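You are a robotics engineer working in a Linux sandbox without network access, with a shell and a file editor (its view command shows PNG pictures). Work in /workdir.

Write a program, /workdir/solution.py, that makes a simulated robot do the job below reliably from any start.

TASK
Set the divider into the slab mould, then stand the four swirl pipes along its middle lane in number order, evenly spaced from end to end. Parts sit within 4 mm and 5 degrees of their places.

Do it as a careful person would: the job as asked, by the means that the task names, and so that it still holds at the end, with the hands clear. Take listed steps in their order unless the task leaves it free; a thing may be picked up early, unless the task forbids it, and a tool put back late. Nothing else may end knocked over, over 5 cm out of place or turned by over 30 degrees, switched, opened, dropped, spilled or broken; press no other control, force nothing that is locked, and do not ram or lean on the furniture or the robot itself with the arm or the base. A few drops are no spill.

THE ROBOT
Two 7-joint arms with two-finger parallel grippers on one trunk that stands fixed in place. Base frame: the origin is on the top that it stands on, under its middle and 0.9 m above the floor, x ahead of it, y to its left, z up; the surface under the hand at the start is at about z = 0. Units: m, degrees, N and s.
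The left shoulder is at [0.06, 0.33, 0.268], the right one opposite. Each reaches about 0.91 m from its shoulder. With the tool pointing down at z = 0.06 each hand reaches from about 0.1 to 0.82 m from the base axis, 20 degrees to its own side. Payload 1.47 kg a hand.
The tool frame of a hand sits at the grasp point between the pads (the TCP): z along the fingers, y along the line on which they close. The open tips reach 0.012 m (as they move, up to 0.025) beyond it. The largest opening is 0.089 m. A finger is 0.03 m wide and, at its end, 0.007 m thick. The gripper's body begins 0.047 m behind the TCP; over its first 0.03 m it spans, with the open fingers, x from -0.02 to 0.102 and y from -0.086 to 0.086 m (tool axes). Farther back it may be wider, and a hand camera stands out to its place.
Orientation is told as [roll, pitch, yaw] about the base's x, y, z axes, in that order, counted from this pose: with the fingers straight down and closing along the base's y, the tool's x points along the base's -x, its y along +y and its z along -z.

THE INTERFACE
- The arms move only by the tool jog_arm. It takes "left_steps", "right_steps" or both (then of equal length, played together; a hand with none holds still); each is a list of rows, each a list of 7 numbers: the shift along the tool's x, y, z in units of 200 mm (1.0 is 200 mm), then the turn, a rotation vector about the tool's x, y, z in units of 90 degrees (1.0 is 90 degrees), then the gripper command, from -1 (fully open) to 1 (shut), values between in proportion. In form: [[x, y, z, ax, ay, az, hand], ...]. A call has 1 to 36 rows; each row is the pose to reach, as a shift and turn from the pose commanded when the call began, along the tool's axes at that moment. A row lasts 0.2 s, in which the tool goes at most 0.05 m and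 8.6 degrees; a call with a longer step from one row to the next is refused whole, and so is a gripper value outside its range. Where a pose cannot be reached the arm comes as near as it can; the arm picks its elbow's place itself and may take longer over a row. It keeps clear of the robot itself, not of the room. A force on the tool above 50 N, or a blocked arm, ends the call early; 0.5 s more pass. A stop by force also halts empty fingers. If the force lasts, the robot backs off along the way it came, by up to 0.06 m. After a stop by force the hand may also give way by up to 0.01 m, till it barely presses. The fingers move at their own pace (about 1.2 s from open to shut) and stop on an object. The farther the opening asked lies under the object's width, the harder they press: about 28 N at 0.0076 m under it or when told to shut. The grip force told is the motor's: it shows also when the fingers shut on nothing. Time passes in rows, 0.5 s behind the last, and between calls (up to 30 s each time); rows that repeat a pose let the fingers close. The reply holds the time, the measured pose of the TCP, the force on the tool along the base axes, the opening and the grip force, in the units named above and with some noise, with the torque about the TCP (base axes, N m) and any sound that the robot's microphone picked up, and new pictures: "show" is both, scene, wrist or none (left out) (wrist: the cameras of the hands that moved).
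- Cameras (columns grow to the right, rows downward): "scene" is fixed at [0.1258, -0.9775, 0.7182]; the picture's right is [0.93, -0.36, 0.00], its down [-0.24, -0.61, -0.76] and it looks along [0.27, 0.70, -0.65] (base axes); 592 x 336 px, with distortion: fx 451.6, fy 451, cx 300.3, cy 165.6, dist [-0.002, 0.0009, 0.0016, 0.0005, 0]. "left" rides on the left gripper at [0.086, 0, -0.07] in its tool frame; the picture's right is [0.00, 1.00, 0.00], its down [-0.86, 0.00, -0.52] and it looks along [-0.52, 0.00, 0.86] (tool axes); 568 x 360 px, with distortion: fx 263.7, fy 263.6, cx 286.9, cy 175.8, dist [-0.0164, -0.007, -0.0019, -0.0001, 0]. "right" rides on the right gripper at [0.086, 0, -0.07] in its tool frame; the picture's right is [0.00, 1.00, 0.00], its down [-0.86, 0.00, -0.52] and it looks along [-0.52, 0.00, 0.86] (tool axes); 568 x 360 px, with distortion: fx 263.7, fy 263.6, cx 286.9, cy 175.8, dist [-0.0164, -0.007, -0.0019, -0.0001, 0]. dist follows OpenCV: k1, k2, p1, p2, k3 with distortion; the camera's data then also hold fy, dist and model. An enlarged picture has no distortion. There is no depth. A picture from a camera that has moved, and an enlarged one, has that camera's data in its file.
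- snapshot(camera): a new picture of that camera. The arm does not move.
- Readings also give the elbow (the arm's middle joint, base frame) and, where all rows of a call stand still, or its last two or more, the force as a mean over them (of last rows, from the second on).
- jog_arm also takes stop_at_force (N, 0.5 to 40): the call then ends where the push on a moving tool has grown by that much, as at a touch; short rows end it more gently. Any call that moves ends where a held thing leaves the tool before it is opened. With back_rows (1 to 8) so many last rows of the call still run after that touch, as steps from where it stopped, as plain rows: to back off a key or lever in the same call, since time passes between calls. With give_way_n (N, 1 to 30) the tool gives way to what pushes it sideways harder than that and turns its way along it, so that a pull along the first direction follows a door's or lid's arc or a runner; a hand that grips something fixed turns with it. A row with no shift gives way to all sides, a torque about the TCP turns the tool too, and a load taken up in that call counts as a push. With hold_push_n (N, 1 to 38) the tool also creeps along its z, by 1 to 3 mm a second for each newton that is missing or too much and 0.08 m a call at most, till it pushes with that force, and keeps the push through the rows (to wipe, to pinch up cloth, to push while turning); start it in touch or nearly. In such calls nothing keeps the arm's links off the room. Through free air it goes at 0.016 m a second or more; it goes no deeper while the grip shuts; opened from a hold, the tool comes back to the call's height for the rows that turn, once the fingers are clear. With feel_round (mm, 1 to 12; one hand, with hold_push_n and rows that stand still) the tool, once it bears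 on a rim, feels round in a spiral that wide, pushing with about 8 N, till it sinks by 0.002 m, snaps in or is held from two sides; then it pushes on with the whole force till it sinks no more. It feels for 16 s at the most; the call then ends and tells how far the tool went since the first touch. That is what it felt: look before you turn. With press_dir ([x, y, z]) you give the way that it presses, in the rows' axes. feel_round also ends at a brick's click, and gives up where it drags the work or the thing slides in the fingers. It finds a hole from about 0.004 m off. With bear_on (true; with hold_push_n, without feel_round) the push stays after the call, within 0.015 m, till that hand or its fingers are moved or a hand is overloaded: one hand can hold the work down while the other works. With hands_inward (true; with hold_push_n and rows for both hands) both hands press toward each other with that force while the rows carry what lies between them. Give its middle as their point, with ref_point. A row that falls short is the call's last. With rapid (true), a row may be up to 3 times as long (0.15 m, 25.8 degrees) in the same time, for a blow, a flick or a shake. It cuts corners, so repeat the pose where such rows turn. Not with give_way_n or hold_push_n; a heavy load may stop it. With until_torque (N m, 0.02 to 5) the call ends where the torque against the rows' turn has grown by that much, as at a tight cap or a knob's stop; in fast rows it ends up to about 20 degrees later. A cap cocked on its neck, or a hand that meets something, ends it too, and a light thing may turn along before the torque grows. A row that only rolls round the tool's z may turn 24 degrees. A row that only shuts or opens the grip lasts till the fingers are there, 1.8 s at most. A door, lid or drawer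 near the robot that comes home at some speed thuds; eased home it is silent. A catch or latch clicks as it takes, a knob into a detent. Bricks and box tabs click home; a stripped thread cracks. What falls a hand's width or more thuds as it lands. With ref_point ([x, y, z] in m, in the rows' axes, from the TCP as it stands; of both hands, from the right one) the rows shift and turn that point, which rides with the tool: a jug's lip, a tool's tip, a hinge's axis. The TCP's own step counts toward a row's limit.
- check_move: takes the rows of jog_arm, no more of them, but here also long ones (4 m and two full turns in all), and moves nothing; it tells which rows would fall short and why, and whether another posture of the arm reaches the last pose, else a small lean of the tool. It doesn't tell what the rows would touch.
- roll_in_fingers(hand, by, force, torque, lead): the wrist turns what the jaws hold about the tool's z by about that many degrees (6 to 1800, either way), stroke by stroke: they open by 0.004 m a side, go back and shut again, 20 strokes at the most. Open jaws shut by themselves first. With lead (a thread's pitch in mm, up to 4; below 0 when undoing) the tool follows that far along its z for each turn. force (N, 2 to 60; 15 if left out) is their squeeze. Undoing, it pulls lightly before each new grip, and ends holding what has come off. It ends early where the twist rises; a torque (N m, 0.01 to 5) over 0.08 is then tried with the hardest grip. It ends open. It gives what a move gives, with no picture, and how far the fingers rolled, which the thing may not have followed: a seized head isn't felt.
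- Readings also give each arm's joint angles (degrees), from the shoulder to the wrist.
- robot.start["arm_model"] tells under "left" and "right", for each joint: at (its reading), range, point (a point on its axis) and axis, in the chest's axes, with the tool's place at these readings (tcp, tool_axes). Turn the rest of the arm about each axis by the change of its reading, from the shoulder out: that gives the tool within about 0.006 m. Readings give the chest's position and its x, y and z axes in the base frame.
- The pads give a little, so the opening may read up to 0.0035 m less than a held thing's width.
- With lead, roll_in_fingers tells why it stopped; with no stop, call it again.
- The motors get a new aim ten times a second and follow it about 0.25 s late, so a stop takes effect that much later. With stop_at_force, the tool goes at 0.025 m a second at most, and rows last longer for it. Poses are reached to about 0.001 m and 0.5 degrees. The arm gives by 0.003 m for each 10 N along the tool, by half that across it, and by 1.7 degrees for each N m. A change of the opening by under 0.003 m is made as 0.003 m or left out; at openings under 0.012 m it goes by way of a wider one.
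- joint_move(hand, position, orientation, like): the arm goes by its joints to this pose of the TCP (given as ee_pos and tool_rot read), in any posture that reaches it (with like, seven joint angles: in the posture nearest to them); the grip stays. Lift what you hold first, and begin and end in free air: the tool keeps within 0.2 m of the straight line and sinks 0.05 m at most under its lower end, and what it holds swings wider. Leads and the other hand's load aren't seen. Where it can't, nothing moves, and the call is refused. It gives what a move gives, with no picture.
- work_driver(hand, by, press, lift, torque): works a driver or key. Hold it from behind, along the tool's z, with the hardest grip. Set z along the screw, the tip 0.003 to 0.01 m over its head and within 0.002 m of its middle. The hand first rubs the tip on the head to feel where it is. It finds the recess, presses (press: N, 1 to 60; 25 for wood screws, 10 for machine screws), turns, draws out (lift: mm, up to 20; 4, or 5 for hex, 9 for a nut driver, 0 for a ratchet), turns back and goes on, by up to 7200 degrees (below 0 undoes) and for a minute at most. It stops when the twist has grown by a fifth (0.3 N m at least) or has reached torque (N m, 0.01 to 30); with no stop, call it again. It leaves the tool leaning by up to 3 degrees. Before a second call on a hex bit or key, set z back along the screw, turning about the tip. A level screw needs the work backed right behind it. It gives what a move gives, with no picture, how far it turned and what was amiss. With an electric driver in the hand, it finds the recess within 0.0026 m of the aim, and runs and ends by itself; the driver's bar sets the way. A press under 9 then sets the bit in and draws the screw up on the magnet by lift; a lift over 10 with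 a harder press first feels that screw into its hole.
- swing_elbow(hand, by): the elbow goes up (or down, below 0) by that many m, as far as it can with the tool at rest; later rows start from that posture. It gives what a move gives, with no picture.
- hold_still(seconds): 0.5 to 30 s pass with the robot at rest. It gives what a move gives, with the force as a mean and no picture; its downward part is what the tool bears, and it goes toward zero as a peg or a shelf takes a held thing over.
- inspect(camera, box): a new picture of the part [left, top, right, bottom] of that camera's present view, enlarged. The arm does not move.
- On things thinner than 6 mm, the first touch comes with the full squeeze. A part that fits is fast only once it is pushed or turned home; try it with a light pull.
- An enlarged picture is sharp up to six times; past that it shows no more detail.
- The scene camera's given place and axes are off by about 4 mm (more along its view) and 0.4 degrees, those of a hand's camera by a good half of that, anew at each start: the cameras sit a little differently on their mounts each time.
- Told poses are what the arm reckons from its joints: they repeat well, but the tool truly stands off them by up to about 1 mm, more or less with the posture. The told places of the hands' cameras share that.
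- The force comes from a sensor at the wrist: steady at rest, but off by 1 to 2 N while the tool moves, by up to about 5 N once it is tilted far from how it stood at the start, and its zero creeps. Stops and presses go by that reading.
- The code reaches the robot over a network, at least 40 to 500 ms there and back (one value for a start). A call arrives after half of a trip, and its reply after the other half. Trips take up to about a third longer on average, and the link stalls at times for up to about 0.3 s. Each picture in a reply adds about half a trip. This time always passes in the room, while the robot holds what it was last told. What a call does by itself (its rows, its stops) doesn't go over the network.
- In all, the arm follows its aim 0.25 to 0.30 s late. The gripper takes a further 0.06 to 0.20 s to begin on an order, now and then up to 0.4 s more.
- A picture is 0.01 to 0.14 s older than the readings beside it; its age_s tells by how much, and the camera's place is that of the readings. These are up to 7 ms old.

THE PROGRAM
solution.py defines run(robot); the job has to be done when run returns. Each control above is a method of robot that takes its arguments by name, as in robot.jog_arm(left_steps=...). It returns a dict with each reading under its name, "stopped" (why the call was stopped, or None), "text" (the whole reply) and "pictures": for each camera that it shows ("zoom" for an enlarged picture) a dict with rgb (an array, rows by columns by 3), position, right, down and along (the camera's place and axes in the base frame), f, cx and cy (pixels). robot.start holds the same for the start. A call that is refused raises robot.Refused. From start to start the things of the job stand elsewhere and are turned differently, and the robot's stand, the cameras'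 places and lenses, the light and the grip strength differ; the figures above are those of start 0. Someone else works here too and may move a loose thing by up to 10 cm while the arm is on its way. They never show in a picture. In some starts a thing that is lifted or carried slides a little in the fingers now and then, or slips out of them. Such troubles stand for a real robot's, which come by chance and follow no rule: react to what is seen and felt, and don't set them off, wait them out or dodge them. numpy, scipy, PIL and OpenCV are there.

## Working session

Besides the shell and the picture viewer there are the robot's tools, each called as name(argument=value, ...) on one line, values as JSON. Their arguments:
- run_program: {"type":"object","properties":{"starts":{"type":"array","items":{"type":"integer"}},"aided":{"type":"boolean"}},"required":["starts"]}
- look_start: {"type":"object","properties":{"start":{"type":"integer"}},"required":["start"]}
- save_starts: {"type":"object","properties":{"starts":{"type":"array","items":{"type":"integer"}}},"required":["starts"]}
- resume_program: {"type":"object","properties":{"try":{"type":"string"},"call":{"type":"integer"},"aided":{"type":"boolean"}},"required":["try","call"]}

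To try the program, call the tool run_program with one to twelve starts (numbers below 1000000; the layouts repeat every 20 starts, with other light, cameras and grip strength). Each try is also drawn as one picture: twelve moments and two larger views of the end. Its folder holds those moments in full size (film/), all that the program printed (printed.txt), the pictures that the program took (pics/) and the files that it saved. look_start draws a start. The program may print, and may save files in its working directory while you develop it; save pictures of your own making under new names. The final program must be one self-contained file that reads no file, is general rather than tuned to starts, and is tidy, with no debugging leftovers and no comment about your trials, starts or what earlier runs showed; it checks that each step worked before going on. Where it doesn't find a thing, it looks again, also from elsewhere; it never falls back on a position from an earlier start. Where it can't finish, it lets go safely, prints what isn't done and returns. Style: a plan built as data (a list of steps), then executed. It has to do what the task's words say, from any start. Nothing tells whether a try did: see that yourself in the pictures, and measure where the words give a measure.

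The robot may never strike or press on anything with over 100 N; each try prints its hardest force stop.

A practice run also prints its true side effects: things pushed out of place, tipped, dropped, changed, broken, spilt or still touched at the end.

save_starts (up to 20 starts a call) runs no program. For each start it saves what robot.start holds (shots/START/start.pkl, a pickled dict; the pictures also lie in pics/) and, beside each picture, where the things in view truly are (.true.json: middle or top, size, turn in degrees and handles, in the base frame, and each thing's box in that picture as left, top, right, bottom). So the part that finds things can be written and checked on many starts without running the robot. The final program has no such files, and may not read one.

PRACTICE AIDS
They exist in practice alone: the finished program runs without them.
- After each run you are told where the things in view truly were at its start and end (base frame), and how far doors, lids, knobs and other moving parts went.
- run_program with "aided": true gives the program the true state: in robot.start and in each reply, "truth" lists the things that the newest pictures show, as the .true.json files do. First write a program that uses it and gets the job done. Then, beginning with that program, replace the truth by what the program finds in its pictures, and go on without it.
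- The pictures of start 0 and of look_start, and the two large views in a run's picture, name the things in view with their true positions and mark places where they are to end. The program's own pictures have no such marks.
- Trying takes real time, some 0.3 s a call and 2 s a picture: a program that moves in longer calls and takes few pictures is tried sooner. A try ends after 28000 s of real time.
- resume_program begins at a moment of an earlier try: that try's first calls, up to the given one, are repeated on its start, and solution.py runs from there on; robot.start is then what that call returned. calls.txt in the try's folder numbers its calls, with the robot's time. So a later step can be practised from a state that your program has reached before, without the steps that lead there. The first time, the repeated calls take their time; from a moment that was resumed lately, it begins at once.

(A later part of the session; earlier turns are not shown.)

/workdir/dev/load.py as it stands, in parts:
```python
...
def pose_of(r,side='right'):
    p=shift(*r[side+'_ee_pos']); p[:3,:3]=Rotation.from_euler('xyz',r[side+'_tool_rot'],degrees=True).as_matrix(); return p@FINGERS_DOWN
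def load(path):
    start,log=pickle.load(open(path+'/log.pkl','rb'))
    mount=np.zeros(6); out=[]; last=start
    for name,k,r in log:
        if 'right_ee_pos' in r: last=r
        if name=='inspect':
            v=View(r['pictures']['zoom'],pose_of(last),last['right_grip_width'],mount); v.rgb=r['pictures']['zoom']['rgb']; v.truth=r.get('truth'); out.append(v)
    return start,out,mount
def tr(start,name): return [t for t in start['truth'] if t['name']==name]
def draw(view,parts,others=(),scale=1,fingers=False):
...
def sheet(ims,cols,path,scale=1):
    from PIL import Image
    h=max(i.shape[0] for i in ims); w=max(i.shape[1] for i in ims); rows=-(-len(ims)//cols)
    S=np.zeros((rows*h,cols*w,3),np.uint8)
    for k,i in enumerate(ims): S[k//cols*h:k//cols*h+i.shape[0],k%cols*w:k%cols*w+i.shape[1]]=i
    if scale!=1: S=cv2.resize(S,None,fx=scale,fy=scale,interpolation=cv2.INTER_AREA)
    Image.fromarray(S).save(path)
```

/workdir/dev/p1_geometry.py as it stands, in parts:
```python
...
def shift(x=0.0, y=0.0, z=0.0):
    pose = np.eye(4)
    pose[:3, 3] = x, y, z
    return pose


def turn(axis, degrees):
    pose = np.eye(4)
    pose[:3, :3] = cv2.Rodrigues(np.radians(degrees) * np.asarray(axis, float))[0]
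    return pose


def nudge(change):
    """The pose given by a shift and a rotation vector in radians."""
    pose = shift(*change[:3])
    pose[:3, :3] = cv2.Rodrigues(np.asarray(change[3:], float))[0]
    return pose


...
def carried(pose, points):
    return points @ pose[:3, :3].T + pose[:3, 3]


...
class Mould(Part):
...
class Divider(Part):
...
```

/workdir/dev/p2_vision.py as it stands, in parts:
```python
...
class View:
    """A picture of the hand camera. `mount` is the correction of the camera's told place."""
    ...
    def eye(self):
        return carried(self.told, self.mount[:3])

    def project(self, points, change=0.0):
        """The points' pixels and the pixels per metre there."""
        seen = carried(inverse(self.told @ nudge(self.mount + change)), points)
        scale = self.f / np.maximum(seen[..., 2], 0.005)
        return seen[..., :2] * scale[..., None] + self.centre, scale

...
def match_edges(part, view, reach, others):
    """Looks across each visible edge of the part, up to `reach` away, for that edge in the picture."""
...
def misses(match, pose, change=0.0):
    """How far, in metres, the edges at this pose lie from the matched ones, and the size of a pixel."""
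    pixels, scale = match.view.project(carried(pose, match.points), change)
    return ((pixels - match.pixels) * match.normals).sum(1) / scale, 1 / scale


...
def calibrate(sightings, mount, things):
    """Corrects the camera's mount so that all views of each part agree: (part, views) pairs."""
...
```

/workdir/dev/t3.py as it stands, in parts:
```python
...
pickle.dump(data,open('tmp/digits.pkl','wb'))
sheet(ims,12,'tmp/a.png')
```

```bash
cd /workdir; ls runs/009_start0; head -120 runs/009_start0/trace.txt | cut -c1-190
```

```text
calls.txt
film
film.png
fits.pkl
log.pkl
pics
printed.txt
solution.py
trace.txt
[  5    9.7]   fit search<survey mould [ 0.2616 -0.4506  0.0385]  sup 0.38 moved 0.7 err [-3.4 -0.6 -0.5] tilt 0.0/0 yaw 0.0
[  5    9.7]   fit search<survey mould [ 0.2618 -0.3889  0.0385]  sup 0.08 moved 0.9 err [-3.2 61.1 -0.5] tilt 0.0/0 yaw -0.3
[  5    9.7]   fit search<survey mould [ 0.2616 -0.4159  0.0385]  sup 0.10 moved 2.2 err [-3.4 34.1 -0.5] tilt 0.0/0 yaw -0.1
[  5    9.7]   fit search<survey divider [ 0.4703 -0.5648  0.05  ]  sup 0.52 moved 2.8 err [-1.7  0.2  0. ] tilt 0.0/0 yaw 0.1
[  5    9.7]   fit search<survey divider [ 0.4701 -0.5903  0.05  ]  sup 0.25 moved 1.9 err [ -1.9 -25.3  -0. ] tilt 0.0/0 yaw -0.2
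[  5    9.7]   fit search<survey divider [ 0.4151 -0.5649  0.05  ]  sup 0.32 moved 3.1 err [-56.9   0.1   0. ] tilt 0.0/0 yaw -0.1
[ 11   24.2]   fit survey<attempt mould [ 0.2629 -0.4504  0.0385]  sup 0.78 moved 1.3 err [-2.1 -0.4 -0.5] tilt 0.0/0 yaw 0.2
[ 11   24.2]   fit survey<attempt mould [ 0.2647 -0.4512  0.0385]  sup 0.84 moved 3.2 err [-0.3 -1.2 -0.5] tilt 0.0/0 yaw 0.1
[ 11   24.2]   fit survey<attempt mould [ 0.2655 -0.4497  0.0385]  sup 0.74 moved 4.0 err [ 0.5  0.3 -0.5] tilt 0.0/0 yaw 0.1
[ 17   35.2]   fit survey<attempt divider [ 0.4723 -0.5636  0.05  ]  sup 0.75 moved 2.4 err [0.3 1.4 0. ] tilt 0.0/0 yaw 0.3
[ 17   35.2]   fit survey<attempt divider [ 0.4716 -0.5647  0.05  ]  sup 0.49 moved 1.4 err [-0.4  0.3  0. ] tilt 0.0/0 yaw 0.2
[ 17   35.2]   fit survey<attempt divider [ 0.4708 -0.5649  0.05  ]  sup 0.53 moved 0.5 err [-1.2  0.1  0. ] tilt 0.0/0 yaw 0.3
[ 17   35.2] locate mould
[ 19   38.6]   fit confirm<locate mould [ 0.2644 -0.45    0.0385]  sup 0.56 moved 0.3 err [-0.6 -0.  -0.5] tilt 0.0/0 yaw -0.1
[ 19   38.6] locate divider
[ 21   41.6]   fit confirm<locate divider [ 0.4713 -0.5645  0.05  ]  sup 0.77 moved 0.4 err [-0.7  0.5  0. ] tilt 0.0/0 yaw 0.1
[ 21   41.6] pick divider 
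[ 24   45.2]   fit confirm<pick divider [ 0.4716 -0.5634  0.05  ]  sup 0.92 moved 1.1 err [-0.4  1.6  0. ] tilt 0.0/0 yaw 0.1
[ 26   48.8]   fit confirm<pick divider [ 0.4716 -0.5648  0.05  ]  sup 0.72 moved 1.4 err [-0.4  0.2  0. ] tilt 0.0/0 yaw 0.2
[ 28   52.8]   fit confirm<pick divider [ 0.4717 -0.563   0.05  ]  sup 0.79 moved 1.8 err [-0.3  2.   0. ] tilt 0.0/0 yaw 0.3
[ 30   54.3]   fit confirm<pick divider [ 0.4717 -0.562   0.05  ]  sup 0.78 moved 1.0 err [-0.3  3.   0. ] tilt 0.0/0 yaw 0.2
[ 31   56.9] put  mould 
[ 33   60.5]   fit watch<carry divider [ 0.4708 -0.5624  0.205 ]  sup 0.90 moved 1.3 err [-1.2  1.6 -0. ] tilt 0.1/0 yaw 0.2
[ 35   64.1]   fit watch<put divider [ 0.265  -0.4505  0.2044]  sup 0.94 moved 0.9 err [-1.  -0.5  0.4] tilt 0.2/0 yaw 0.1
[ 36   64.1]   fit confirm<watch mould [ 0.2643 -0.4515  0.0385]  sup 0.85 moved 1.4 err [-0.7 -1.5 -0.5] tilt 0.0/0 yaw -0.0
[ 38   68.6]   fit watch<bring divider [ 0.2647 -0.4509  0.1395]  sup 0.95 moved 0.3 err [-0.3  0.1  0.5] tilt 0.4/0 yaw -0.4
[ 39   68.6]   fit confirm<watch mould [ 0.2648 -0.4504  0.0385]  sup 0.82 moved 1.1 err [-0.2 -0.4 -0.5] tilt 0.0/0 yaw -0.1
[ 41   73.8]   fit watch<bring divider [ 0.264  -0.4499  0.0634]  sup 0.87 moved 0.4 err [-1.   0.1  0.4] tilt 0.2/0 yaw 0.2
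[ 42   73.8]   fit confirm<watch mould [ 0.2645 -0.5206  0.0385]  sup 0.14 moved 70.1 err [ -0.5 -70.6  -0.5] tilt 0.0/0 yaw 0.0
[ 43   73.8]   fit search<watch mould [ 0.1494 -0.4374  0.0385]  sup 0.17 moved 2.9 err [-115.6   12.6   -0.5] tilt 0.0/0 yaw 87.5
[ 43   73.8]   fit search<watch mould [ 0.3783 -0.4376  0.0385]  sup 0.17 moved 1.6 err [113.3  12.4  -0.5] tilt 0.0/0 yaw -86.2
[ 43   73.8]   fit search<watch mould [ 0.1705 -0.6084  0.0385]  sup 0.05 moved 133.1 err [ -94.5 -158.4   -0.5] tilt 0.0/0 yaw -5.7
[ 43   73.8] recover
[ 46   87.2] STOP stopped in row 4 (right hand): the held thing left the tool; the commanded pose is now the measured one [0.4717, -0.5629, 0.1605] [-0.1, 0.1, 0.0]
[ 46   87.2] SOUND  [0.0, 1.0, 0.0], [0.0, 0.0, 1.0]] heard: thud stopped in row 4 (right hand): the held thing left the tool; the commanded pose is now the measured one
[ 46   87.2] let_go 
[ 49   94.9] locate mould
[ 51   97.3]   fit confirm<locate mould [ 0.2642 -0.4504  0.0385]  sup 0.61 moved 0.5 err [-0.8 -0.4 -0.5] tilt 0.0/0 yaw -0.1
[ 51   97.3] locate divider
[ 53  100.3]   fit confirm<locate divider [ 0.4711 -0.5626  0.05  ]  sup 0.81 moved 0.8 err [-0.9  0.4  0. ] tilt 0.0/0 yaw 0.5
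[ 53  100.3] pick divider 
[ 56  103.8]   fit confirm<pick divider [ 0.4712 -0.5627  0.05  ]  sup 0.82 moved 0.2 err [-0.8  0.3  0. ] tilt 0.0/0 yaw 0.5
[ 58  107.3]   fit confirm<pick divider [ 0.4711 -0.564   0.05  ]  sup 0.52 moved 1.2 err [-0.9 -1.   0. ] tilt 0.0/0 yaw 0.6
[ 58  107.3] recover
[ 60  112.5] locate mould
[ 62  115.0]   fit confirm<locate mould [ 0.2644 -0.4501  0.0385]  sup 0.62 moved 0.3 err [-0.6 -0.1 -0.5] tilt 0.0/0 yaw -0.0
[ 62  115.0] locate divider
[ 64  118.0]   fit confirm<locate divider [ 0.471  -0.5624  0.05  ]  sup 0.80 moved 0.4 err [-1.   0.6  0. ] tilt 0.0/0 yaw 0.6
[ 64  118.0] pick divider 
[ 67  121.4]   fit confirm<pick divider [ 0.471  -0.5625  0.05  ]  sup 0.87 moved 0.1 err [-1.   0.5  0. ] tilt 0.0/0 yaw 0.5
[ 69  124.9]   fit confirm<pick divider [ 0.4711 -0.5621  0.05  ]  sup 0.72 moved 0.4 err [-0.9  0.9  0. ] tilt 0.0/0 yaw 0.6
[ 71  129.0]   fit confirm<pick divider [ 0.4711 -0.5607  0.05  ]  sup 0.76 moved 1.4 err [-0.9  2.3  0. ] tilt 0.0/0 yaw 0.7
[ 73  130.6]   fit confirm<pick divider [ 0.471  -0.5604  0.05  ]  sup 0.77 moved 0.3 err [-1.   2.6  0. ] tilt 0.0/0 yaw 0.7
[ 74  133.1] put  mould 
[ 76  136.8]   fit watch<carry divider [ 0.4709 -0.5602  0.205 ]  sup 0.91 moved 1.0 err [-0.1  1.8  0. ] tilt 0.1/0 yaw -0.4
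[ 78  140.3]   fit watch<put divider [ 0.2645 -0.4509  0.198 ]  sup 0.95 moved 6.7 err [-0.5  1.1  0. ] tilt 0.1/0 yaw 0.1
[ 79  140.3]   fit confirm<watch mould [ 0.2575 -0.451   0.0385]  sup 0.14 moved 6.9 err [-7.5 -1.  -0.5] tilt 0.0/0 yaw -0.5
[ 80  140.3]   fit search<watch mould [ 0.4611 -0.4624  0.0385]  sup 0.14 moved 1.9 err [196.1 -12.4  -0.5] tilt 0.0/0 yaw -0.1
[ 80  140.3]   fit search<watch mould [ 0.2762 -0.4516  0.0385]  sup 0.34 moved 5.9 err [11.2 -1.6 -0.5] tilt 0.0/0 yaw -0.1
[ 80  140.3]   fit search<watch mould [ 0.3546 -0.32    0.0385]  sup 0.15 moved 2.5 err [ 89.6 130.   -0.5] tilt 0.0/0 yaw 89.5
[ 80  140.3] recover
[ 83  154.6] STOP stopped in row 9 (right hand): the force on the tool changed by as much as was asked; the commanded pose now lies on the row's line, as far along as the tool got [0.4717, -
[ 83  154.6] let_go 
[ 86  161.5] locate mould
[ 88  164.0]   fit confirm<locate mould [ 0.2642 -0.4502  0.0385]  sup 0.64 moved 0.2 err [-0.8 -0.2 -0.5] tilt 0.0/0 yaw -0.1
[ 88  164.0] locate divider
[ 90  167.1]   fit confirm<locate divider [ 0.471  -0.5628  0.05  ]  sup 0.81 moved 2.4 err [-1.   1.2  0. ] tilt 0.0/0 yaw -0.4
[ 90  167.1] pick divider 
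[ 93  170.5]   fit confirm<pick divider [ 0.471  -0.5626  0.05  ]  sup 0.78 moved 0.2 err [-1.   1.4  0. ] tilt 0.0/0 yaw -0.3
[ 95  174.1]   fit confirm<pick divider [ 0.4711 -0.5625  0.05  ]  sup 0.86 moved 0.2 err [-0.9  1.5  0. ] tilt 0.0/0 yaw -0.3
[ 97  178.1]   fit confirm<pick divider [ 0.471  -0.5606  0.05  ]  sup 0.79 moved 1.8 err [-1.   3.4  0. ] tilt 0.0/0 yaw -0.1
[ 98  181.2] put  mould 
[100  184.8]   fit watch<carry divider [ 0.4708 -0.5616  0.2051]  sup 0.92 moved 0.6 err [-0.2  1.4  0.1] tilt 0.0/0 yaw -0.2
[102  188.4]   fit watch<put divider [ 0.2646 -0.4511  0.2049]  sup 0.94 moved 0.5 err [-0.4  0.9  0.9] tilt 0.4/0 yaw 0.2
[103  188.4]   fit confirm<watch mould [ 0.2642 -0.4512  0.0385]  sup 0.85 moved 1.0 err [-0.8 -1.2 -0.5] tilt 0.0/0 yaw 0.1
[105  192.9]   fit watch<bring divider [ 0.2638 -0.4501  0.1395]  sup 0.93 moved 0.3 err [-1.2  0.9  0.5] tilt 0.1/0 yaw -0.1
[106  192.9]   fit confirm<watch mould [ 0.2645 -0.45    0.0385]  sup 0.77 moved 1.2 err [-0.5 -0.  -0.5] tilt 0.0/0 yaw -0.0
[108  195.0]   fit watch<bring divider [ 0.2649 -0.4507  0.1386]  sup 0.93 moved 0.7 err [-1.1  0.3  0.6] tilt 0.0/0 yaw -0.1
[109  195.0]   fit confirm<watch mould [ 0.2645 -0.4502  0.0385]  sup 0.86 moved 0.2 err [-0.5 -0.2 -0.5] tilt 0.0/0 yaw -0.1
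[110  197.8] STOP stopped in row 2 (right hand): the force on the tool changed by as much as was asked; the commanded pose now lies on the row's line, as far along as the tool got [0.265, -0
[111  197.8]   fit watch<bring divider [ 0.2646 -0.4514  0.126 ]  sup 0.85 moved 0.5 err [-0.4  0.6  0. ] tilt 1.5/1 yaw 0.0
[111  197.8]   fit watch<bring divider [ 0.2646 -0.4514  0.126 ]  sup 0.85 moved 4.4 err [-0.4  0.6  0. ] tilt 1.5/1 yaw 0.0
[111  197.8]   fit watch<bring divider [ 0.2646 -0.4562  0.126 ]  sup 0.83 moved 9.9 err [-0.4 -4.2  0. ] tilt 1.7/1 yaw 0.0
[111  197.8]   fit watch<bring divider [ 0.2646 -0.4563  0.1261]  sup 0.84 moved 14.4 err [-0.4 -4.3  0.1] tilt 1.7/1 yaw 0.0
[111  197.8]   fit watch<bring divider [ 0.266  -0.4499  0.1169]  sup 0.21 moved 9.5 err [ 1.   2.1 -9.1] tilt 0.5/1 yaw 0.3
[111  197.8]   fit watch<bring divider [ 0.2648 -0.4498  0.0969]  sup 0.08 moved 4.8 err [ -0.2   2.2 -29.1] tilt 0.9/1 yaw -0.0
[111  197.8]   fit watch<bring divider [ 0.264  -0.4496  0.0929]  sup 0.09 moved 3.1 err [ -1.    2.4 -33.1] tilt 0.8/1 yaw -0.2
[112  197.8]   fit confirm<watch mould [ 0.2644 -0.482   0.0385]  sup 0.15 moved 31.8 err [ -0.6 -32.   -0.5] tilt 0.0/0 yaw -0.1
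[113  197.8]   fit search<watch mould [ 0.2644 -0.4714  0.0385]  sup 0.51 moved 2.6 err [ -0.6 -21.4  -0.5] tilt 0.0/0 yaw -0.1
[113  197.8]   fit search<watch mould [ 0.2644 -0.5238  0.0385]  sup 0.38 moved 0.4 err [ -0.6 -73.8  -0.5] tilt 0.0/0 yaw -0.1
[113  197.8]   fit search<watch mould [ 0.2644 -0.4916  0.0385]  sup 0.26 moved 4.4 err [ -0.6 -41.6  -0.5] tilt 0.0/0 yaw -0.1
[116  203.8]   fit watch<bring divider [ 0.2638 -0.4717  0.1388]  sup 0.93 moved 0.4 err [-1.2  0.3  0.8] tilt 0.3/1 yaw -0.4
[117  203.8]   fit confirm<watch mould [ 0.2646 -0.4675  0.0385]  sup 0.40 moved 3.9 err [ -0.4 -17.5  -0.5] tilt 0.0/0 yaw -0.1
[118  203.8]   fit search<watch mould [ 0.2645 -0.4681  0.0385]  sup 0.42 moved 0.5 err [ -0.5 -18.1  -0.5] tilt 0.0/0 yaw -0.1
[118  203.8]   fit search<watch mould [ 0.2644 -0.5283  0.0385]  sup 0.24 moved 0.5 err [ -0.6 -78.3  -0.5] tilt 0.0/0 yaw -0.1
[118  203.8]   fit search<watch mould [ 0.2645 -0.4834  0.0385]  sup 0.29 moved 2.6 err [ -0.5 -33.4  -0.5] tilt 0.0/0 yaw -0.1
[120  207.6]   fit watch<bring divider [ 0.2647 -0.4685  0.1387]  sup 0.86 moved 0.4 err [-1.3  0.5  0.7] tilt 0.4/0 yaw 0.1
[121  207.6]   fit confirm<watch mould [ 0.2644 -0.4628  0.0385]  sup 0.36 moved 5.4 err [ -0.6 -12.8  -0.5] tilt 0.0/0 yaw -0.0
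[122  207.6]   fit search<watch mould [ 0.2644 -0.5267  0.0385]  sup 0.26 moved 2.8 err [ -0.6 -76.7  -0.5] tilt 0.0/0 yaw -0.0
[122  207.6]   fit search<watch mould [ 0.2644 -0.4624  0.0385]  sup 0.32 moved 1.7 err [ -0.6 -12.4  -0.5] tilt 0.0/0 yaw -0.0
[122  207.6]   fit search<watch mould [ 0.2644 -0.5627  0.0385]  sup 0.21 moved 2.5 err [  -0.6 -112.7   -0.5] tilt 0.0/0 yaw -0.0
[122  207.6] recover
[125  222.9] STOP stopped in row 9 (right hand): the force on the tool changed by as much as was asked; the commanded pose now lies on the row's line, as far along as the tool got [0.4709, -
[125  222.9] let_go 
[128  229.8] locate mould
[130  232.2]   fit confirm<locate mould [ 0.2643 -0.4652  0.0385]  sup 0.06 moved 2.9 err [ -0.7 -15.2  -0.5] tilt 0.0/0 yaw -0.1
[132  234.6]   fit search<locate mould [ 0.2642 -0.4505  0.0385]  sup 0.46 moved 0.5 err [-0.8 -0.5 -0.5] tilt 0.0/0 yaw 0.1
[132  234.6]   fit search<locate mould [ 0.264  -0.4992  0.0385]  sup 0.34 moved 0.8 err [ -1.  -49.2  -0.5] tilt 0.0/0 yaw -0.5
[132  234.6]   fit search<locate mould [ 0.6138 -0.5774  0.0385]  sup 0.35 moved 2.6 err [ 348.8 -127.4   -0.5] tilt 0.0/0 yaw 0.5
[134  238.3]   fit confirm<locate mould [ 0.2645 -0.4502  0.0385]  sup 0.63 moved 0.4 err [-0.5 -0.2 -0.5] tilt 0.0/0 yaw -0.0
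[134  238.3] locate divider
[136  241.5]   fit confirm<locate divider [ 0.4704 -0.5613  0.05  ]  sup 0.80 moved 0.9 err [-0.6  0.7  0. ] tilt 0.0/0 yaw -0.2
[136  241.5] pick divider 
[139  244.9]   fit confirm<pick divider [ 0.4704 -0.561   0.05  ]  sup 0.65 moved 0.2 err [-0.6  1.   0. ] tilt 0.0/0 yaw -0.2
[141  248.4]   fit confirm<pick divider [ 0.4705 -0.5613  0.05  ]  sup 0.82 moved 0.3 err [-0.5  0.7  0. ] tilt 0.0/0 yaw -0.1
[143  252.4]   fit confirm<pick divider [ 0.4706 -0.5595  0.05  ]  sup 0.79 moved 1.8 err [-0.4  2.5  0. ] tilt 0.0/0 yaw 0.0
[145  254.0]   fit confirm<pick divider [ 0.4707 -0.5597  0.05  ]  sup 0.78 moved 0.3 err [-0.3  2.3  0. ] tilt 0.0/0 yaw -0.0
[146  256.6] put  mould 
[148  260.4]   fit watch<carry divider [ 0.4698 -0.5601  0.2066]  sup 0.93 moved 1.0 err [-1.2  1.9  0.6] tilt 0.1/0 yaw -0.2
[150  264.0]   fit watch<put divider [ 0.2646 -0.4513  0.2048]  sup 0.92 moved 0.3 err [-0.4  0.7  0.8] tilt 0.4/0 yaw 0.2
```

```bash
cd /workdir; cat >> dev/load.py <<'EOF'
KINDS={'mould':Mould,'divider':Divider,'pipe':Pipe}
def load_run(path):
    start,log=pickle.load(open(path+'/log.pkl','rb')); fits=pickle.load(open(path+'/fits.pkl','rb'))
    views={}; last=start
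    for n,(name,k,r) in enumerate(log,1):
        if 'right_ee_pos' in r: last=r
        if name=='inspect':
            m=[f[7] for f in fits if f[0]>=n]
            v=View(r['pictures']['zoom'],pose_of(last),last['right_grip_width'],(m[0] if m else fits[-1][7]).copy()); v.rgb=r['pictures']['zoom']['rgb']; v.truth=r.get('truth'); views[n]=v
    return start,log,fits,views
EOF
cat > dev/show.py <<'EOF'
from load import *
s,log,fits,V=load_run('runs/'+sys.argv[1]); sc=float(sys.argv[2]); cols=int(sys.argv[3])
ims=[]
for a in sys.argv[4:]:
    raw=a.endswith('r'); n=int(a.rstrip('r')); fs=[f for f in fits if f[0]==n]
    if fs and not raw:
        f=max(fs,key=lambda f:f[5]); im=draw(V[n],[KINDS[f[2]](f[4])],[KINDS[k](p) for k,p in f[6]],sc)
    else: im=draw(V[n],[],[],sc)
    cv2.putText(im,a,(5,20),0,0.7,(255,255,0),2); ims.append(im)
sheet(ims,cols,'tmp/a.png')
EOF
python3 dev/show.py 009_start0 1.4 2 102 103 105 106 71 19
```

```text
(no output)
```

View /workdir/tmp/a.png

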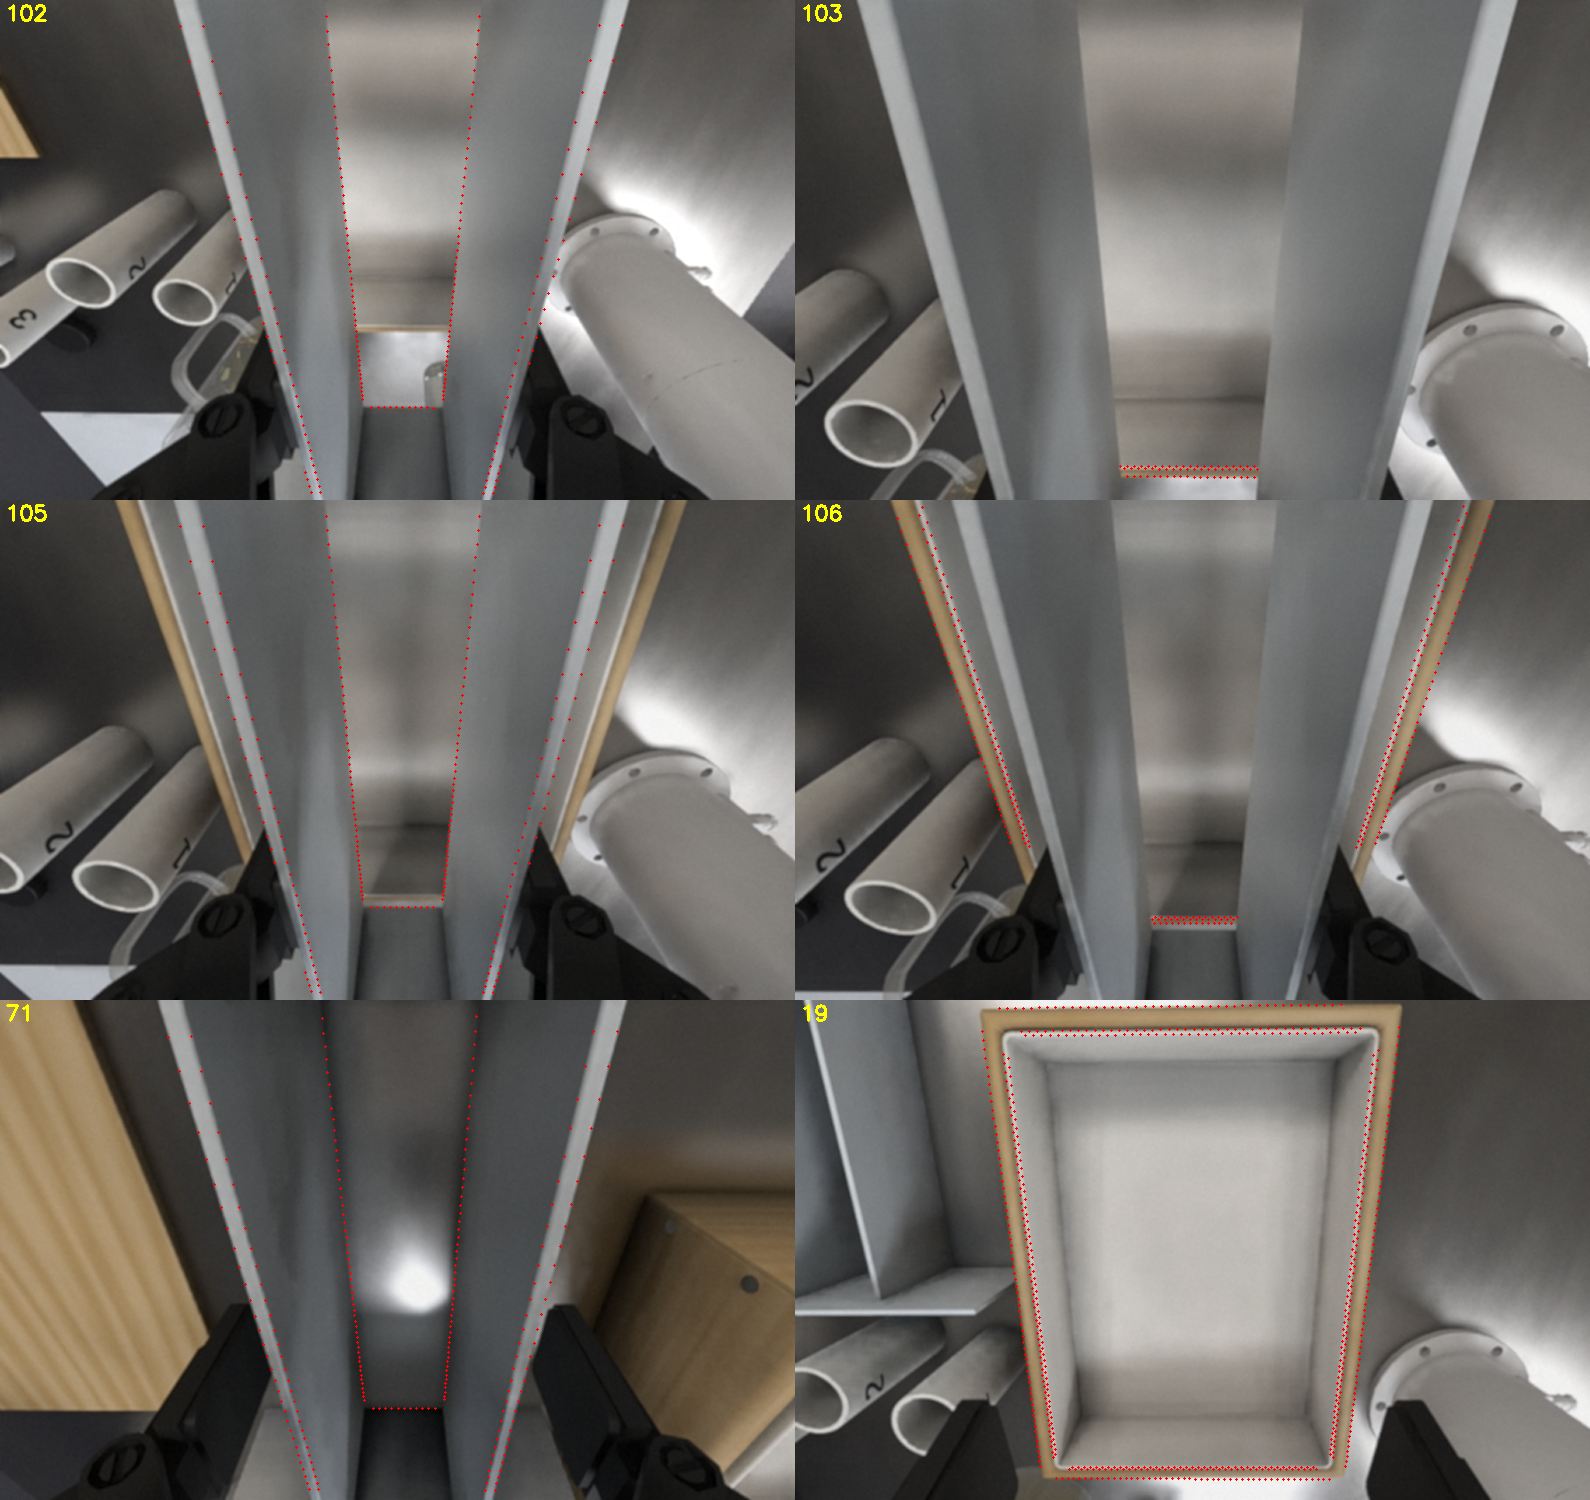

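```bash
cd /workdir; cat > dev/t5.py <<'EOF'
from load import *
start,log=pickle.load(open('runs/'+sys.argv[1]+'/log.pkl','rb'))
last=start
for n,(name,k,r) in enumerate(log,1):
    if name=='jog_arm' and 'right_steps' in k and int(sys.argv[2])<=n<=int(sys.argv[3]):
        row=np.array(k['right_steps'][-1]); goal=pose_of(last)@nudge(np.r_[row[:3]*0.2,row[3:6]*np.pi/2]); p=pose_of(r)
        rv=Rotation.from_matrix(p[:3,:3]@goal[:3,:3].T).as_rotvec(degrees=True)
        print(n,len(k['right_steps']),'G' if 'stop_at_force' in k else ' ','move',np.round((goal-pose_of(last))[:3,3]*1000,1),np.round(Rotation.from_matrix(goal[:3,:3]@pose_of(last)[:3,:3].T).as_rotvec(degrees=True),1),'err',np.round((p-goal)[:3,3]*1000,1),np.round(rv,1),r['right_wrist_force'],r['right_torque'],(r['stopped'] or '')[:30])
    if 'right_ee_pos' in r: last=r
EOF
python3 dev/t5.py 009_start0 20 125 | sed 's/  */ /g'
cat > dev/t6.py <<'EOF'
from load import *
# residual by edge class, with poses fixed at truth offset-free fit
for st in (2,6,8,9,11,19):
    s,V,mount=load('runs/008_start%d'%st)
    M=tr(s,'slab mould')[0];D=tr(s,'mould divider')[0]
    m=Mould(shift(*M['centre'][:2])@turn(Z,M['yaw'])); d=Divider(shift(*D['centre'][:2])@turn(Z,D['yaw']))
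    calibrate([(m,V[2:5]),(d,V[5:8])],mount,[m,d])
    line_=''
    for part,vs in ((m,V[2:5]),(d,V[5:8])):
        acc={}
        for v in vs:
            mt=match_edges(part,v,0.0015,[]); miss,px=misses(mt,part.pose)
            for p,t,n,e,f in zip(mt.points,mt.tangents,mt.normals,miss,mt.found):
                if not f: continue
                ax=1 if abs(t[0])>.5 else 0; out=np.eye(3)[ax]*np.sign(p[ax])
                dp=(v.project(carried(part.pose,p+1e-4*out))[0]-v.project(carried(part.pose,p))[0])@n/1e-4/v.project(carried(part.pose,p))[1]
                acc.setdefault((ax,round(abs(p[ax])*1000,1)),[]).append(-e/dp*1000)
        line_+=' | '+' '.join('%s%.1f:%+.2f'%('xy'[k[0]],k[1],np.median(v)) for k,v in sorted(acc.items()))
    print(st,np.round(mount[:3]*1000,1),line_)
EOF
python3 dev/t6.py
```

```text
20 8 move [ 2.084e+02 -1.124e+02 -1.000e-01] [0.3 0.3 0.2] err [ 0.9 -0.1 -1.1] [0.1 0.3 0.2] [-0.2, 0.1, 0.2] [-0.01, -0.03, 0.01] 
22 3 move [-1.2 0.2 -0. ] [11.9 -0.3 -0.2] err [-0.4 0.4 -0.4] [ 0.1 0.2 -0.2] [0.0, 0.1, -0.1] [-0.02, 0.0, 0.0] 
23 3 move [ 0.4 -0.4 -62.1] [-0.1 -0.2 0.2] err [0.1 0.6 0.5] [ 0.1 -0.2 -0.2] [-0.2, 0.2, 0.3] [-0.04, -0.04, 0.01] 
25 4 G move [ 0.2 0.5 -55.5] [-0.1 0.2 0.2] err [-0.1 -0.8 -0.9] [ 0.1 -0.2 0.3] [-0.1, 0.2, 0.2] [-0.03, 0.0, 0.0] 
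27 5 G move [ 0.1 -0.6 -66.1] [-0.1 0.2 -0.2] err [-0.1 0.3 0.3] [-0.3 -0. -0.2] [-0.1, 0.1, 0.0] [-0.02, -0.01, 0.01] 
29 1 G move [ 0.2 1.5 -0.3] [0.3 0. 0.3] err [ 0.5 -0.3 0.6] [0.3 0.3 0.2] [-0.1, 0.1, 0.1] [-0.02, -0.02, 0.0] 
31 2 move [0. 0. 0.] [0. 0. 0.] err [-0. 0.2 0.1] [ 0.1 -0.1 0.1] [-0.4, -0.2, 0.2] [0.14, -0.11, 0.04] 
32 14 move [ 0. 0. 155.3] [0. 0. 0.] err [-0.6 0.8 -0.4] [-0.1 0.1 -0.1] [-0.1, 0.2, -2.6] [-0.02, 0.0, 0.01] 
34 11 move [-206.5 112.3 0. ] [ 0.1 -0. -0.3] err [ 0.1 0.3 -0.7] [-0.3 -0.1 0.2] [0.0, 0.0, -2.3] [0.01, -0.01, 0.0] 
37 5 G move [ -0.6 -1. -65.4] [ 0.1 0.1 -0.1] err [0.4 0.2 0.3] [ 0.5 -0.1 -0.4] [0.0, 0.1, -2.5] [-0.02, 0.01, 0.01] 
40 5 G move [ 0.2 0.6 -75.5] [-0.3 0.2 0.3] err [-0.9 0.2 -0.6] [-0.1 0.1 0.2] [0.0, 0.2, -2.6] [-0.03, 0.01, 0.02] 
44 13 move [ 0. 0. 141.6] [0. 0. 0.] err [0.7 0. 0.6] [ 0. -0.1 -0. ] [-0.1, 0.1, -2.6] [0.0, -0.01, 0.0] 
45 11 move [ 206.9 -112.2 0. ] [ 0.1 -0.1 0.1] err [-0.9 -0.3 -0.4] [-0. 0.2 0. ] [0.0, 0.3, -2.6] [-0.04, 0.02, 0.0] 
46 9 G move [ 0.9 0.3 -155.2] [ 0. -0.2 -0. ] err [-0.2 -1. 92.2] [-0. -0.2 -0.1] [-0.1, 0.1, 0.0] [-0.01, -0.02, 0.0] stopped in row 4 (right hand):
47 2 move [0. 0. 0.] [0. 0. 0.] err [ 0.9 -0.2 0.1] [-0. 0.1 0. ] [0.0, 0.2, 0.0] [-0.03, 0.01, 0.01] 
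48 3 move [ 0. 0. 39.4] [0. 0. 0.] err [-0.1 0.1 0. ] [ 0. -0.1 -0. ] [0.0, 0.0, 0.1] [0.0, 0.0, -0.01] 
50 8 move [-207.6 112.1 54. ] [-12.4 -0.1 -0.5] err [ 0.4 0.3 -0.2] [-0.2 -0.3 0.1] [0.2, 0.3, -0.1] [-0.04, 0.03, -0.01] 
52 8 move [ 206.6 -111.8 0. ] [0.2 0.2 0.3] err [ 0.3 -0.1 -0.8] [ 0.2 0.1 -0.3] [0.0, 0.3, 0.0] [-0.05, 0.0, 0.0] 
54 3 move [-0.9 0. 0. ] [11.8 -0. 0.5] err [-0.5 -0.4 -0.4] [-0. 0.3 0.2] [0.3, 0.3, -0.3] [-0.03, 0.04, 0.01] 
55 3 move [ 0.5 0.4 -62.4] [ 0. -0.3 -0.2] err [-0.2 0.8 0.3] [-0.1 -0.1 0.2] [0.1, 0.2, 0.2] [-0.04, 0.01, 0.0] 
57 4 G move [ 0.3 -0.9 -55.3] [ 0.1 0.1 -0.2] err [-0.3 -0.6 0.2] [-0.1 -0.1 -0.3] [-0.1, 0.1, -0.1] [-0.02, -0.01, 0.0] 
59 5 move [ 0. 0. 64.8] [0. 0. 0.] err [ 0.9 0.3 -0.5] [0. 0. 0.] [0.1, 0.3, 0.2] [-0.04, 0.0, 0.0] 
61 8 move [-207.6 112.2 54.1] [-11.9 0.1 -0.3] err [-1. -1.2 0.5] [ 0.2 -0.1 0.3] [0.1, 0.3, 0.0] [-0.04, 0.02, 0.0] 
63 8 move [ 208.1 -110.6 -0.6] [-0.2 0.1 0.3] err [ 0.6 0.1 -0.1] [ 0.1 0.3 -0.4] [-0.2, 0.2, -0.1] [-0.03, -0.03, 0.01] 
65 3 move [-0.8 0.7 0. ] [11.9 -0.2 0.4] err [ 0. -0.5 -0.1] [-0.1 -0.2 0.2] [0.1, 0.1, -0.1] [-0.01, 0.01, 0.0] 
66 3 move [ -0. 0.5 -63.4] [ 0.1 0.2 -0.2] err [-0.7 0. -0.5] [-0. 0.1 0.2] [0.2, 0.0, 0.0] [-0.01, 0.02, 0.0] 
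68 4 G move [ 0.7 -0.1 -54.5] [ 0. -0.1 -0.3] err [-0.1 0.5 0.8] [-0. 0. -0.1] [0.1, 0.2, 0.0] [-0.03, 0.02, 0.0] 
70 5 G move [ 0.2 -0.1 -67.8] [ 0. -0. 0.2] err [ 0.1 -0.1 -0.8] [ 0.1 0. -0.3] [0.1, 0.2, 0.0] [-0.03, 0.01, 0.0] 
72 1 G move [-0.1 1.5 0.8] [-0.1 -0. 0.4] err [1. 0.3 0.6] [0.1 0. 0.2] [-0.1, 0.2, 0.0] [-0.03, -0.01, -0.01] 
74 2 move [0. 0. 0.] [0. 0. 0.] err [-0.4 0. -0.1] [ 0. -0.1 0.1] [0.3, -0.4, 0.8] [0.5, 0.1, 0.05] 
75 14 move [ 0. 0. 155.3] [0. 0. 0.] err [-0.4 1. -0.2] [-0.1 0.1 -0.1] [0.1, 0.4, -2.6] [-0.05, 0.03, 0.01] 
77 11 move [-206.5 110.1 -0. ] [-0. 0.1 -0.7] err [ 0.7 -0.4 -0.4] [-0.1 0.1 -0. ] [0.1, 0.2, -2.4] [-0.03, 0.01, 0.0] 
81 1 move [0. 0. 7.] [0. 0. 0.] err [-0.5 0.2 0.1] [ 0. -0.1 0. ] [0.2, 0.4, -2.5] [-0.06, 0.03, 0.0] 
82 11 move [ 207.1 -109.6 0. ] [-0.1 0.1 0.6] err [0.4 0.3 0.3] [ 0.2 -0.2 -0. ] [-0.2, 0.4, -2.6] [-0.04, -0.01, 0.01] 
83 9 G move [ -0.4 -0.3 -155.4] [-0.2 0.2 0. ] err [-0.4 -1.3 4.9] [-0.1 -0. 0.1] [0.1, 0.2, -2.3] [-0.05, -0.01, 0.0] stopped in row 9 (right hand):
84 2 move [0. 0. 0.] [0. 0. 0.] err [-0. 0. -0.1] [0. 0. 0.] [-0.1, 0.2, 0.0] [-0.02, -0.01, 0.0] 
85 8 move [ 0. 0. 120.] [0. 0. 0.] err [0.2 0. 0.8] [-0.1 0.1 -0. ] [-0.2, 0.2, -0.2] [-0.02, -0.02, -0.01] 
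87 8 move [-207.4 109.8 53.4] [-11.6 -0.4 -0.9] err [ 0.6 0. -0.4] [-0.3 -0. 0. ] [0.1, 0.4, 0.1] [-0.06, 0.02, 0.0] 
89 8 move [ 206.2 -110.2 0.3] [ 0.2 -0.1 0.7] err [-0.5 0.4 -0.1] [ 0.1 0.2 -0.2] [0.0, 0.3, -0.2] [-0.04, 0.0, 0.0] 
91 3 move [ 0.4 -2.4 0. ] [11.9 -0.1 0.2] err [-0.4 0.1 -0.5] [ 0.2 -0.1 0.4] [-0.2, 0.5, -0.2] [-0.07, -0.01, 0.0] 
92 3 move [ 0.4 -0.1 -63. ] [-0.2 0.1 -0.4] err [ 0.6 -0.8 0. ] [ 0.3 -0.1 -0.1] [-0.1, 0.2, 0.2] [-0.04, -0.01, 0.0] 
94 4 G move [ -0.6 1. -55. ] [-0.3 0.1 0.2] err [-0.2 0.3 -0.1] [-0.2 -0. -0.2] [0.1, 0.1, 0.1] [-0.02, 0.02, 0.01] 
96 5 G move [ 0.3 -0.2 -66.9] [0.2 0. 0.2] err [-0. 0.5 0.3] [-0.2 -0. 0.3] [0.0, 0.1, -0.1] [-0.02, 0.0, 0.0] 
98 2 move [-0. 0. -0.] [0. 0. 0.] err [0.3 0.1 0.3] [ 0. -0.1 0.1] [0.3, 0.1, -0.5] [-0.1, -0.01, -0.01] 
99 14 move [ -0. 0. 154.9] [0. 0. 0.] err [-0.3 -0.5 -0.3] [-0. 0.1 -0.1] [0.0, 0.2, -2.9] [-0.03, -0.01, 0.0] 
101 11 move [-2.066e+02 1.114e+02 -1.000e-01] [-0. 0. -0.9] err [ 0.2 -0.5 -0.2] [ 0.2 -0. 0.3] [0.0, 0.1, -2.7] [0.0, 0.0, -0.01] 
104 5 G move [ -0.4 0. -65.9] [-0.4 0.1 -0.1] err [-0.1 0.9 0.4] [ 0.2 0. -0.2] [-0.1, 0.1, -2.5] [-0.02, -0.01, 0.0] 
107 1 G move [ 0.7 0.1 -0.5] [-0. -0.1 0.1] err [ 0.4 -0.9 0.2] [-0.1 0.1 -0.1] [-0.1, 0.1, -2.5] [-0.02, -0.01, 0.01] 
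110 5 G move [ -0.4 0.5 -74.6] [-0. -0. 0.] err [ 0.1 -0.9 61.6] [-0.1 -0.1 0.1] [-0.3, 0.1, -2.9] [-0.01, -0.03, 0.0] stopped in row 2 (right hand):
114 3 move [ 0. 0. 20.9] [0. 0. 0.] err [0.5 0.9 0.7] [-0.1 -0.1 0.1] [-0.2, 0.1, -2.8] [-0.02, -0.02, 0.0] 
115 3 G move [ -0.6 -21.4 -8.7] [ 1.6 0.3 -0.2] err [-0.4 -0. -0. ] [-0.1 0.3 -0.2] [-0.1, 0.3, -2.7] [-0.05, -0.02, 0.01] 
119 1 G move [0.6 3.6 0.2] [ 0. -0.3 0.4] err [ 0.3 -0.2 -0.1] [ 0.3 -0.3 0.1] [-0.1, 0.0, -2.6] [0.0, -0.01, 0.01] 
123 7 move [ 0. 0. 66.3] [0. 0. 0.] err [-0.2 0.7 0.5] [0. 0. 0.] [-0.2, 0.4, -2.9] [-0.06, -0.02, 0.0] 
124 11 move [206.6 -92.7 0. ] [-0.3 0.3 0.8] err [ 0.8 -0.4 -1.1] [-0.4 0. -0.2] [-0.2, 0.3, -2.7] [-0.05, -0.04, 0.0] 
125 9 G move [ -0.8 0.4 -154.4] [ 0.4 -0. 0.2] err [-0.9 -0.1 4.3] [ 0.1 -0.1 -0.1] [-0.9, 1.3, -2.2] [-0.34, -0.19, -0.01] stopped in row 9 (right hand):
2 [ 0.5  0.6 -5.5]  | x127.5:-0.28 x129.5:-0.05 x140.5:-0.47 y91.5:-0.59 y93.5:-0.08 y104.5:+0.43 | x122.5:+0.13 x125.5:+0.14 y25.5:+0.03 y28.5:+0.15
6 [-1.2 -1.  -2.9]  | x127.5:-0.54 x129.5:+0.15 x140.5:-0.58 y91.5:-0.64 y93.5:+0.11 y104.5:+0.50 | x122.5:-0.20 x125.5:+0.22 y25.5:-0.19 y28.5:+0.42
8 [-0.1 -0.1 -1.6]  | x127.5:-0.42 x129.5:+0.13 x140.5:-0.61 y91.5:-0.86 y93.5:+0.03 y104.5:+0.72 | x122.5:+0.04 x125.5:+0.30 y25.5:-0.18 y28.5:+0.36
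9 [-2.7 -1.5 -0.7]  | x127.5:-0.29 x129.5:+0.01 x140.5:-0.26 y91.5:-0.45 y93.5:-0.05 y104.5:+0.38 | x122.5:+0.19 x125.5:+0.12 y25.5:+0.04 y28.5:+0.09
11 [-0.5 -0.3  0.4]  | x127.5:-0.23 x129.5:-0.02 x140.5:-0.42 y91.5:-0.51 y93.5:-0.05 y104.5:+0.55 | x122.5:+0.22 x125.5:+0.20 y25.5:+0.02 y28.5:+0.19
19 [ 0.3 -0.8 -0.4]  | x127.5:-0.19 x129.5:-0.02 x140.5:-0.30 y91.5:-0.40 y93.5:-0.04 y104.5:+0.44 | x122.5:+0.11 x125.5:+0.05 y25.5:+0.10 y28.5:+0.12
```

```bash
cd /workdir; cat > dev/t7.py <<'EOF'
from load import *
np.set_printoptions(suppress=True,linewidth=200)
start,log=pickle.load(open('runs/'+sys.argv[1]+'/log.pkl','rb'))
cmd=pose_of(start); E=[]
for n,(name,k,r) in enumerate(log,1):
    if name=='jog_arm' and 'right_steps' in k:
        row=np.array(k['right_steps'][-1]); cmd=cmd@nudge(np.r_[row[:3]*0.2,row[3:6]*np.pi/2]); p=pose_of(r)
        if r['stopped']: break
        e=np.r_[(p-cmd)[:3,3]*1000,Rotation.from_matrix(p[:3,:3]@cmd[:3,:3].T).as_rotvec(degrees=True)]; E.append(e)
        print(n,np.round(e,1),np.round(Rotation.from_matrix(p[:3,:3]).as_quat(),2)[:0])
E=np.array(E); print(E.mean(0).round(2),E.std(0).round(2),np.diff(E,axis=0).std(0).round(2))
print(log[21][2]['text'])
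EOF
python3 dev/t7.py 009_start0; python3 dev/t7.py 008_start6 | tail -32 | head -22
```

```text
2 [-0.7 -0.   0.  -0.1 -0.2  0.1] []
4 [-0.1  0.4 -0.2 -0.2 -0.1  0. ] []
6 [-0.6 -0.4 -0.1 -0.2 -0.1  0.1] []
8 [-0.1  0.4  0.4  0.2 -0.1 -0.1] []
10 [ 0.2  0.1 -0.1  0.3 -0.1  0. ] []
12 [ 0.1 -0.6  0.1 -0.   0.   0. ] []
14 [-0.3  0.1 -0.6  0.1  0.1  0.1] []
16 [ 0.2  1.  -0.4 -0.   0.  -0.2] []
18 [-0.3 -0.1 -0.4 -0.3 -0.3 -0.1] []
20 [ 0.4 -0.6  0.1 -0.2  0.   0.1] []
22 [-0.  -0.2 -0.3 -0.1  0.2 -0.1] []
23 [-0.2  0.2  0.2 -0.   0.  -0.3] []
25 [-0.3 -0.6 -0.7  0.1 -0.2  0. ] []
27 [-0.1 -0.2 -0.4 -0.2 -0.2 -0.1] []
29 [ 0.4 -0.5  0.2  0.1  0.1  0.1] []
31 [ 0.4 -0.3  0.3  0.2  0.   0.2] []
32 [-0.2 -0.  -0.   0.1  0.1  0.1] []
34 [-0.4 -0.1 -0.2 -0.2  0.   0.3] []
37 [-0.  -0.2  0.1  0.2 -0.1 -0.1] []
40 [-0.8  0.3 -0.5  0.1  0.   0.1] []
44 [-0.  -0.1  0.1  0.1 -0.1  0.1] []
45 [-0.8 -0.1 -0.3  0.1  0.1  0.1] []
[-0.15 -0.08 -0.1   0.   -0.03  0.03] [0.34 0.38 0.29 0.17 0.12 0.13] [0.47 0.56 0.45 0.21 0.16 0.18]
clock: 43.7
left_ee_pos: [0.3496, 0.25, 0.4001]
left_tool_rot: [0.0, 0.1, 0.0]
left_wrist_force: [0.1, 0.1, -0.7]
left_torque: [-0.03, 0.0, -0.01]
left_grip_width: 0.0888
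left_gripper_force: 0.1
left_joint angles: [21.6, -32.2, -4.0, 117.8, -2.2, 94.4, -162.0]
left_elbow: [-0.0421, 0.375, 0.544]
right_ee_pos: [0.4709, -0.5641, 0.2521]
right_tool_rot: [0.2, -0.1, 89.9]
right_wrist_force: [0.0, 0.1, -0.1]
right_torque: [-0.02, 0.0, 0.0]
right_grip_width: 0.0888
right_gripper_force: 0.0
right_joint angles: [20.4, -0.2, -50.0, 113.0, -0.1, 67.3, 60.6]
right_elbow: [0.105, -0.3561, 0.561]
right joints allow a turn about the tool's z of: [110.0, -230.0]
chest position: [-0.0001, -0.0, 0.268]
chest axes: [[1.0, 0.0, 0.0], [0.0, 1.0, 0.0], [0.0, 0.0, 1.0]]
2 [-0.3  0.3  0.   0.  -0.2  0.1] []
4 [-0.   0.2  0.4 -0.1 -0.1  0.1] []
6 [-0.3 -0.1 -0.4 -0.  -0.2 -0.2] []
8 [-0.   0.1 -0.2 -0.  -0.1  0.1] []
10 [ 0.2  0.2 -0.3  0.1 -0.2 -0.1] []
12 [ 0.  -0.5  0.1 -0.   0.3  0. ] []
14 [-0.3 -0.4 -0.2 -0.  -0.2  0. ] []
16 [-0.1 -0.3 -0.4 -0.1 -0.  -0. ] []
18 [-0.2  0.2  0.2 -0.  -0.2  0.1] []
24 [ 0.2 -0.1  0.4  0.3 -0.  -0. ] []
30 [-0.5 -0.4 -0.6 -0.1  0.3  0.2] []
36 [ 0.3 -0.7 -0.4  0.1  0.1  0.1] []
[-0.08 -0.13 -0.12  0.02 -0.04  0.04] [0.24 0.31 0.32 0.11 0.18 0.11] [0.42 0.31 0.47 0.18 0.26 0.17]
3.29 times; it has an f, cx and cy of its own
```

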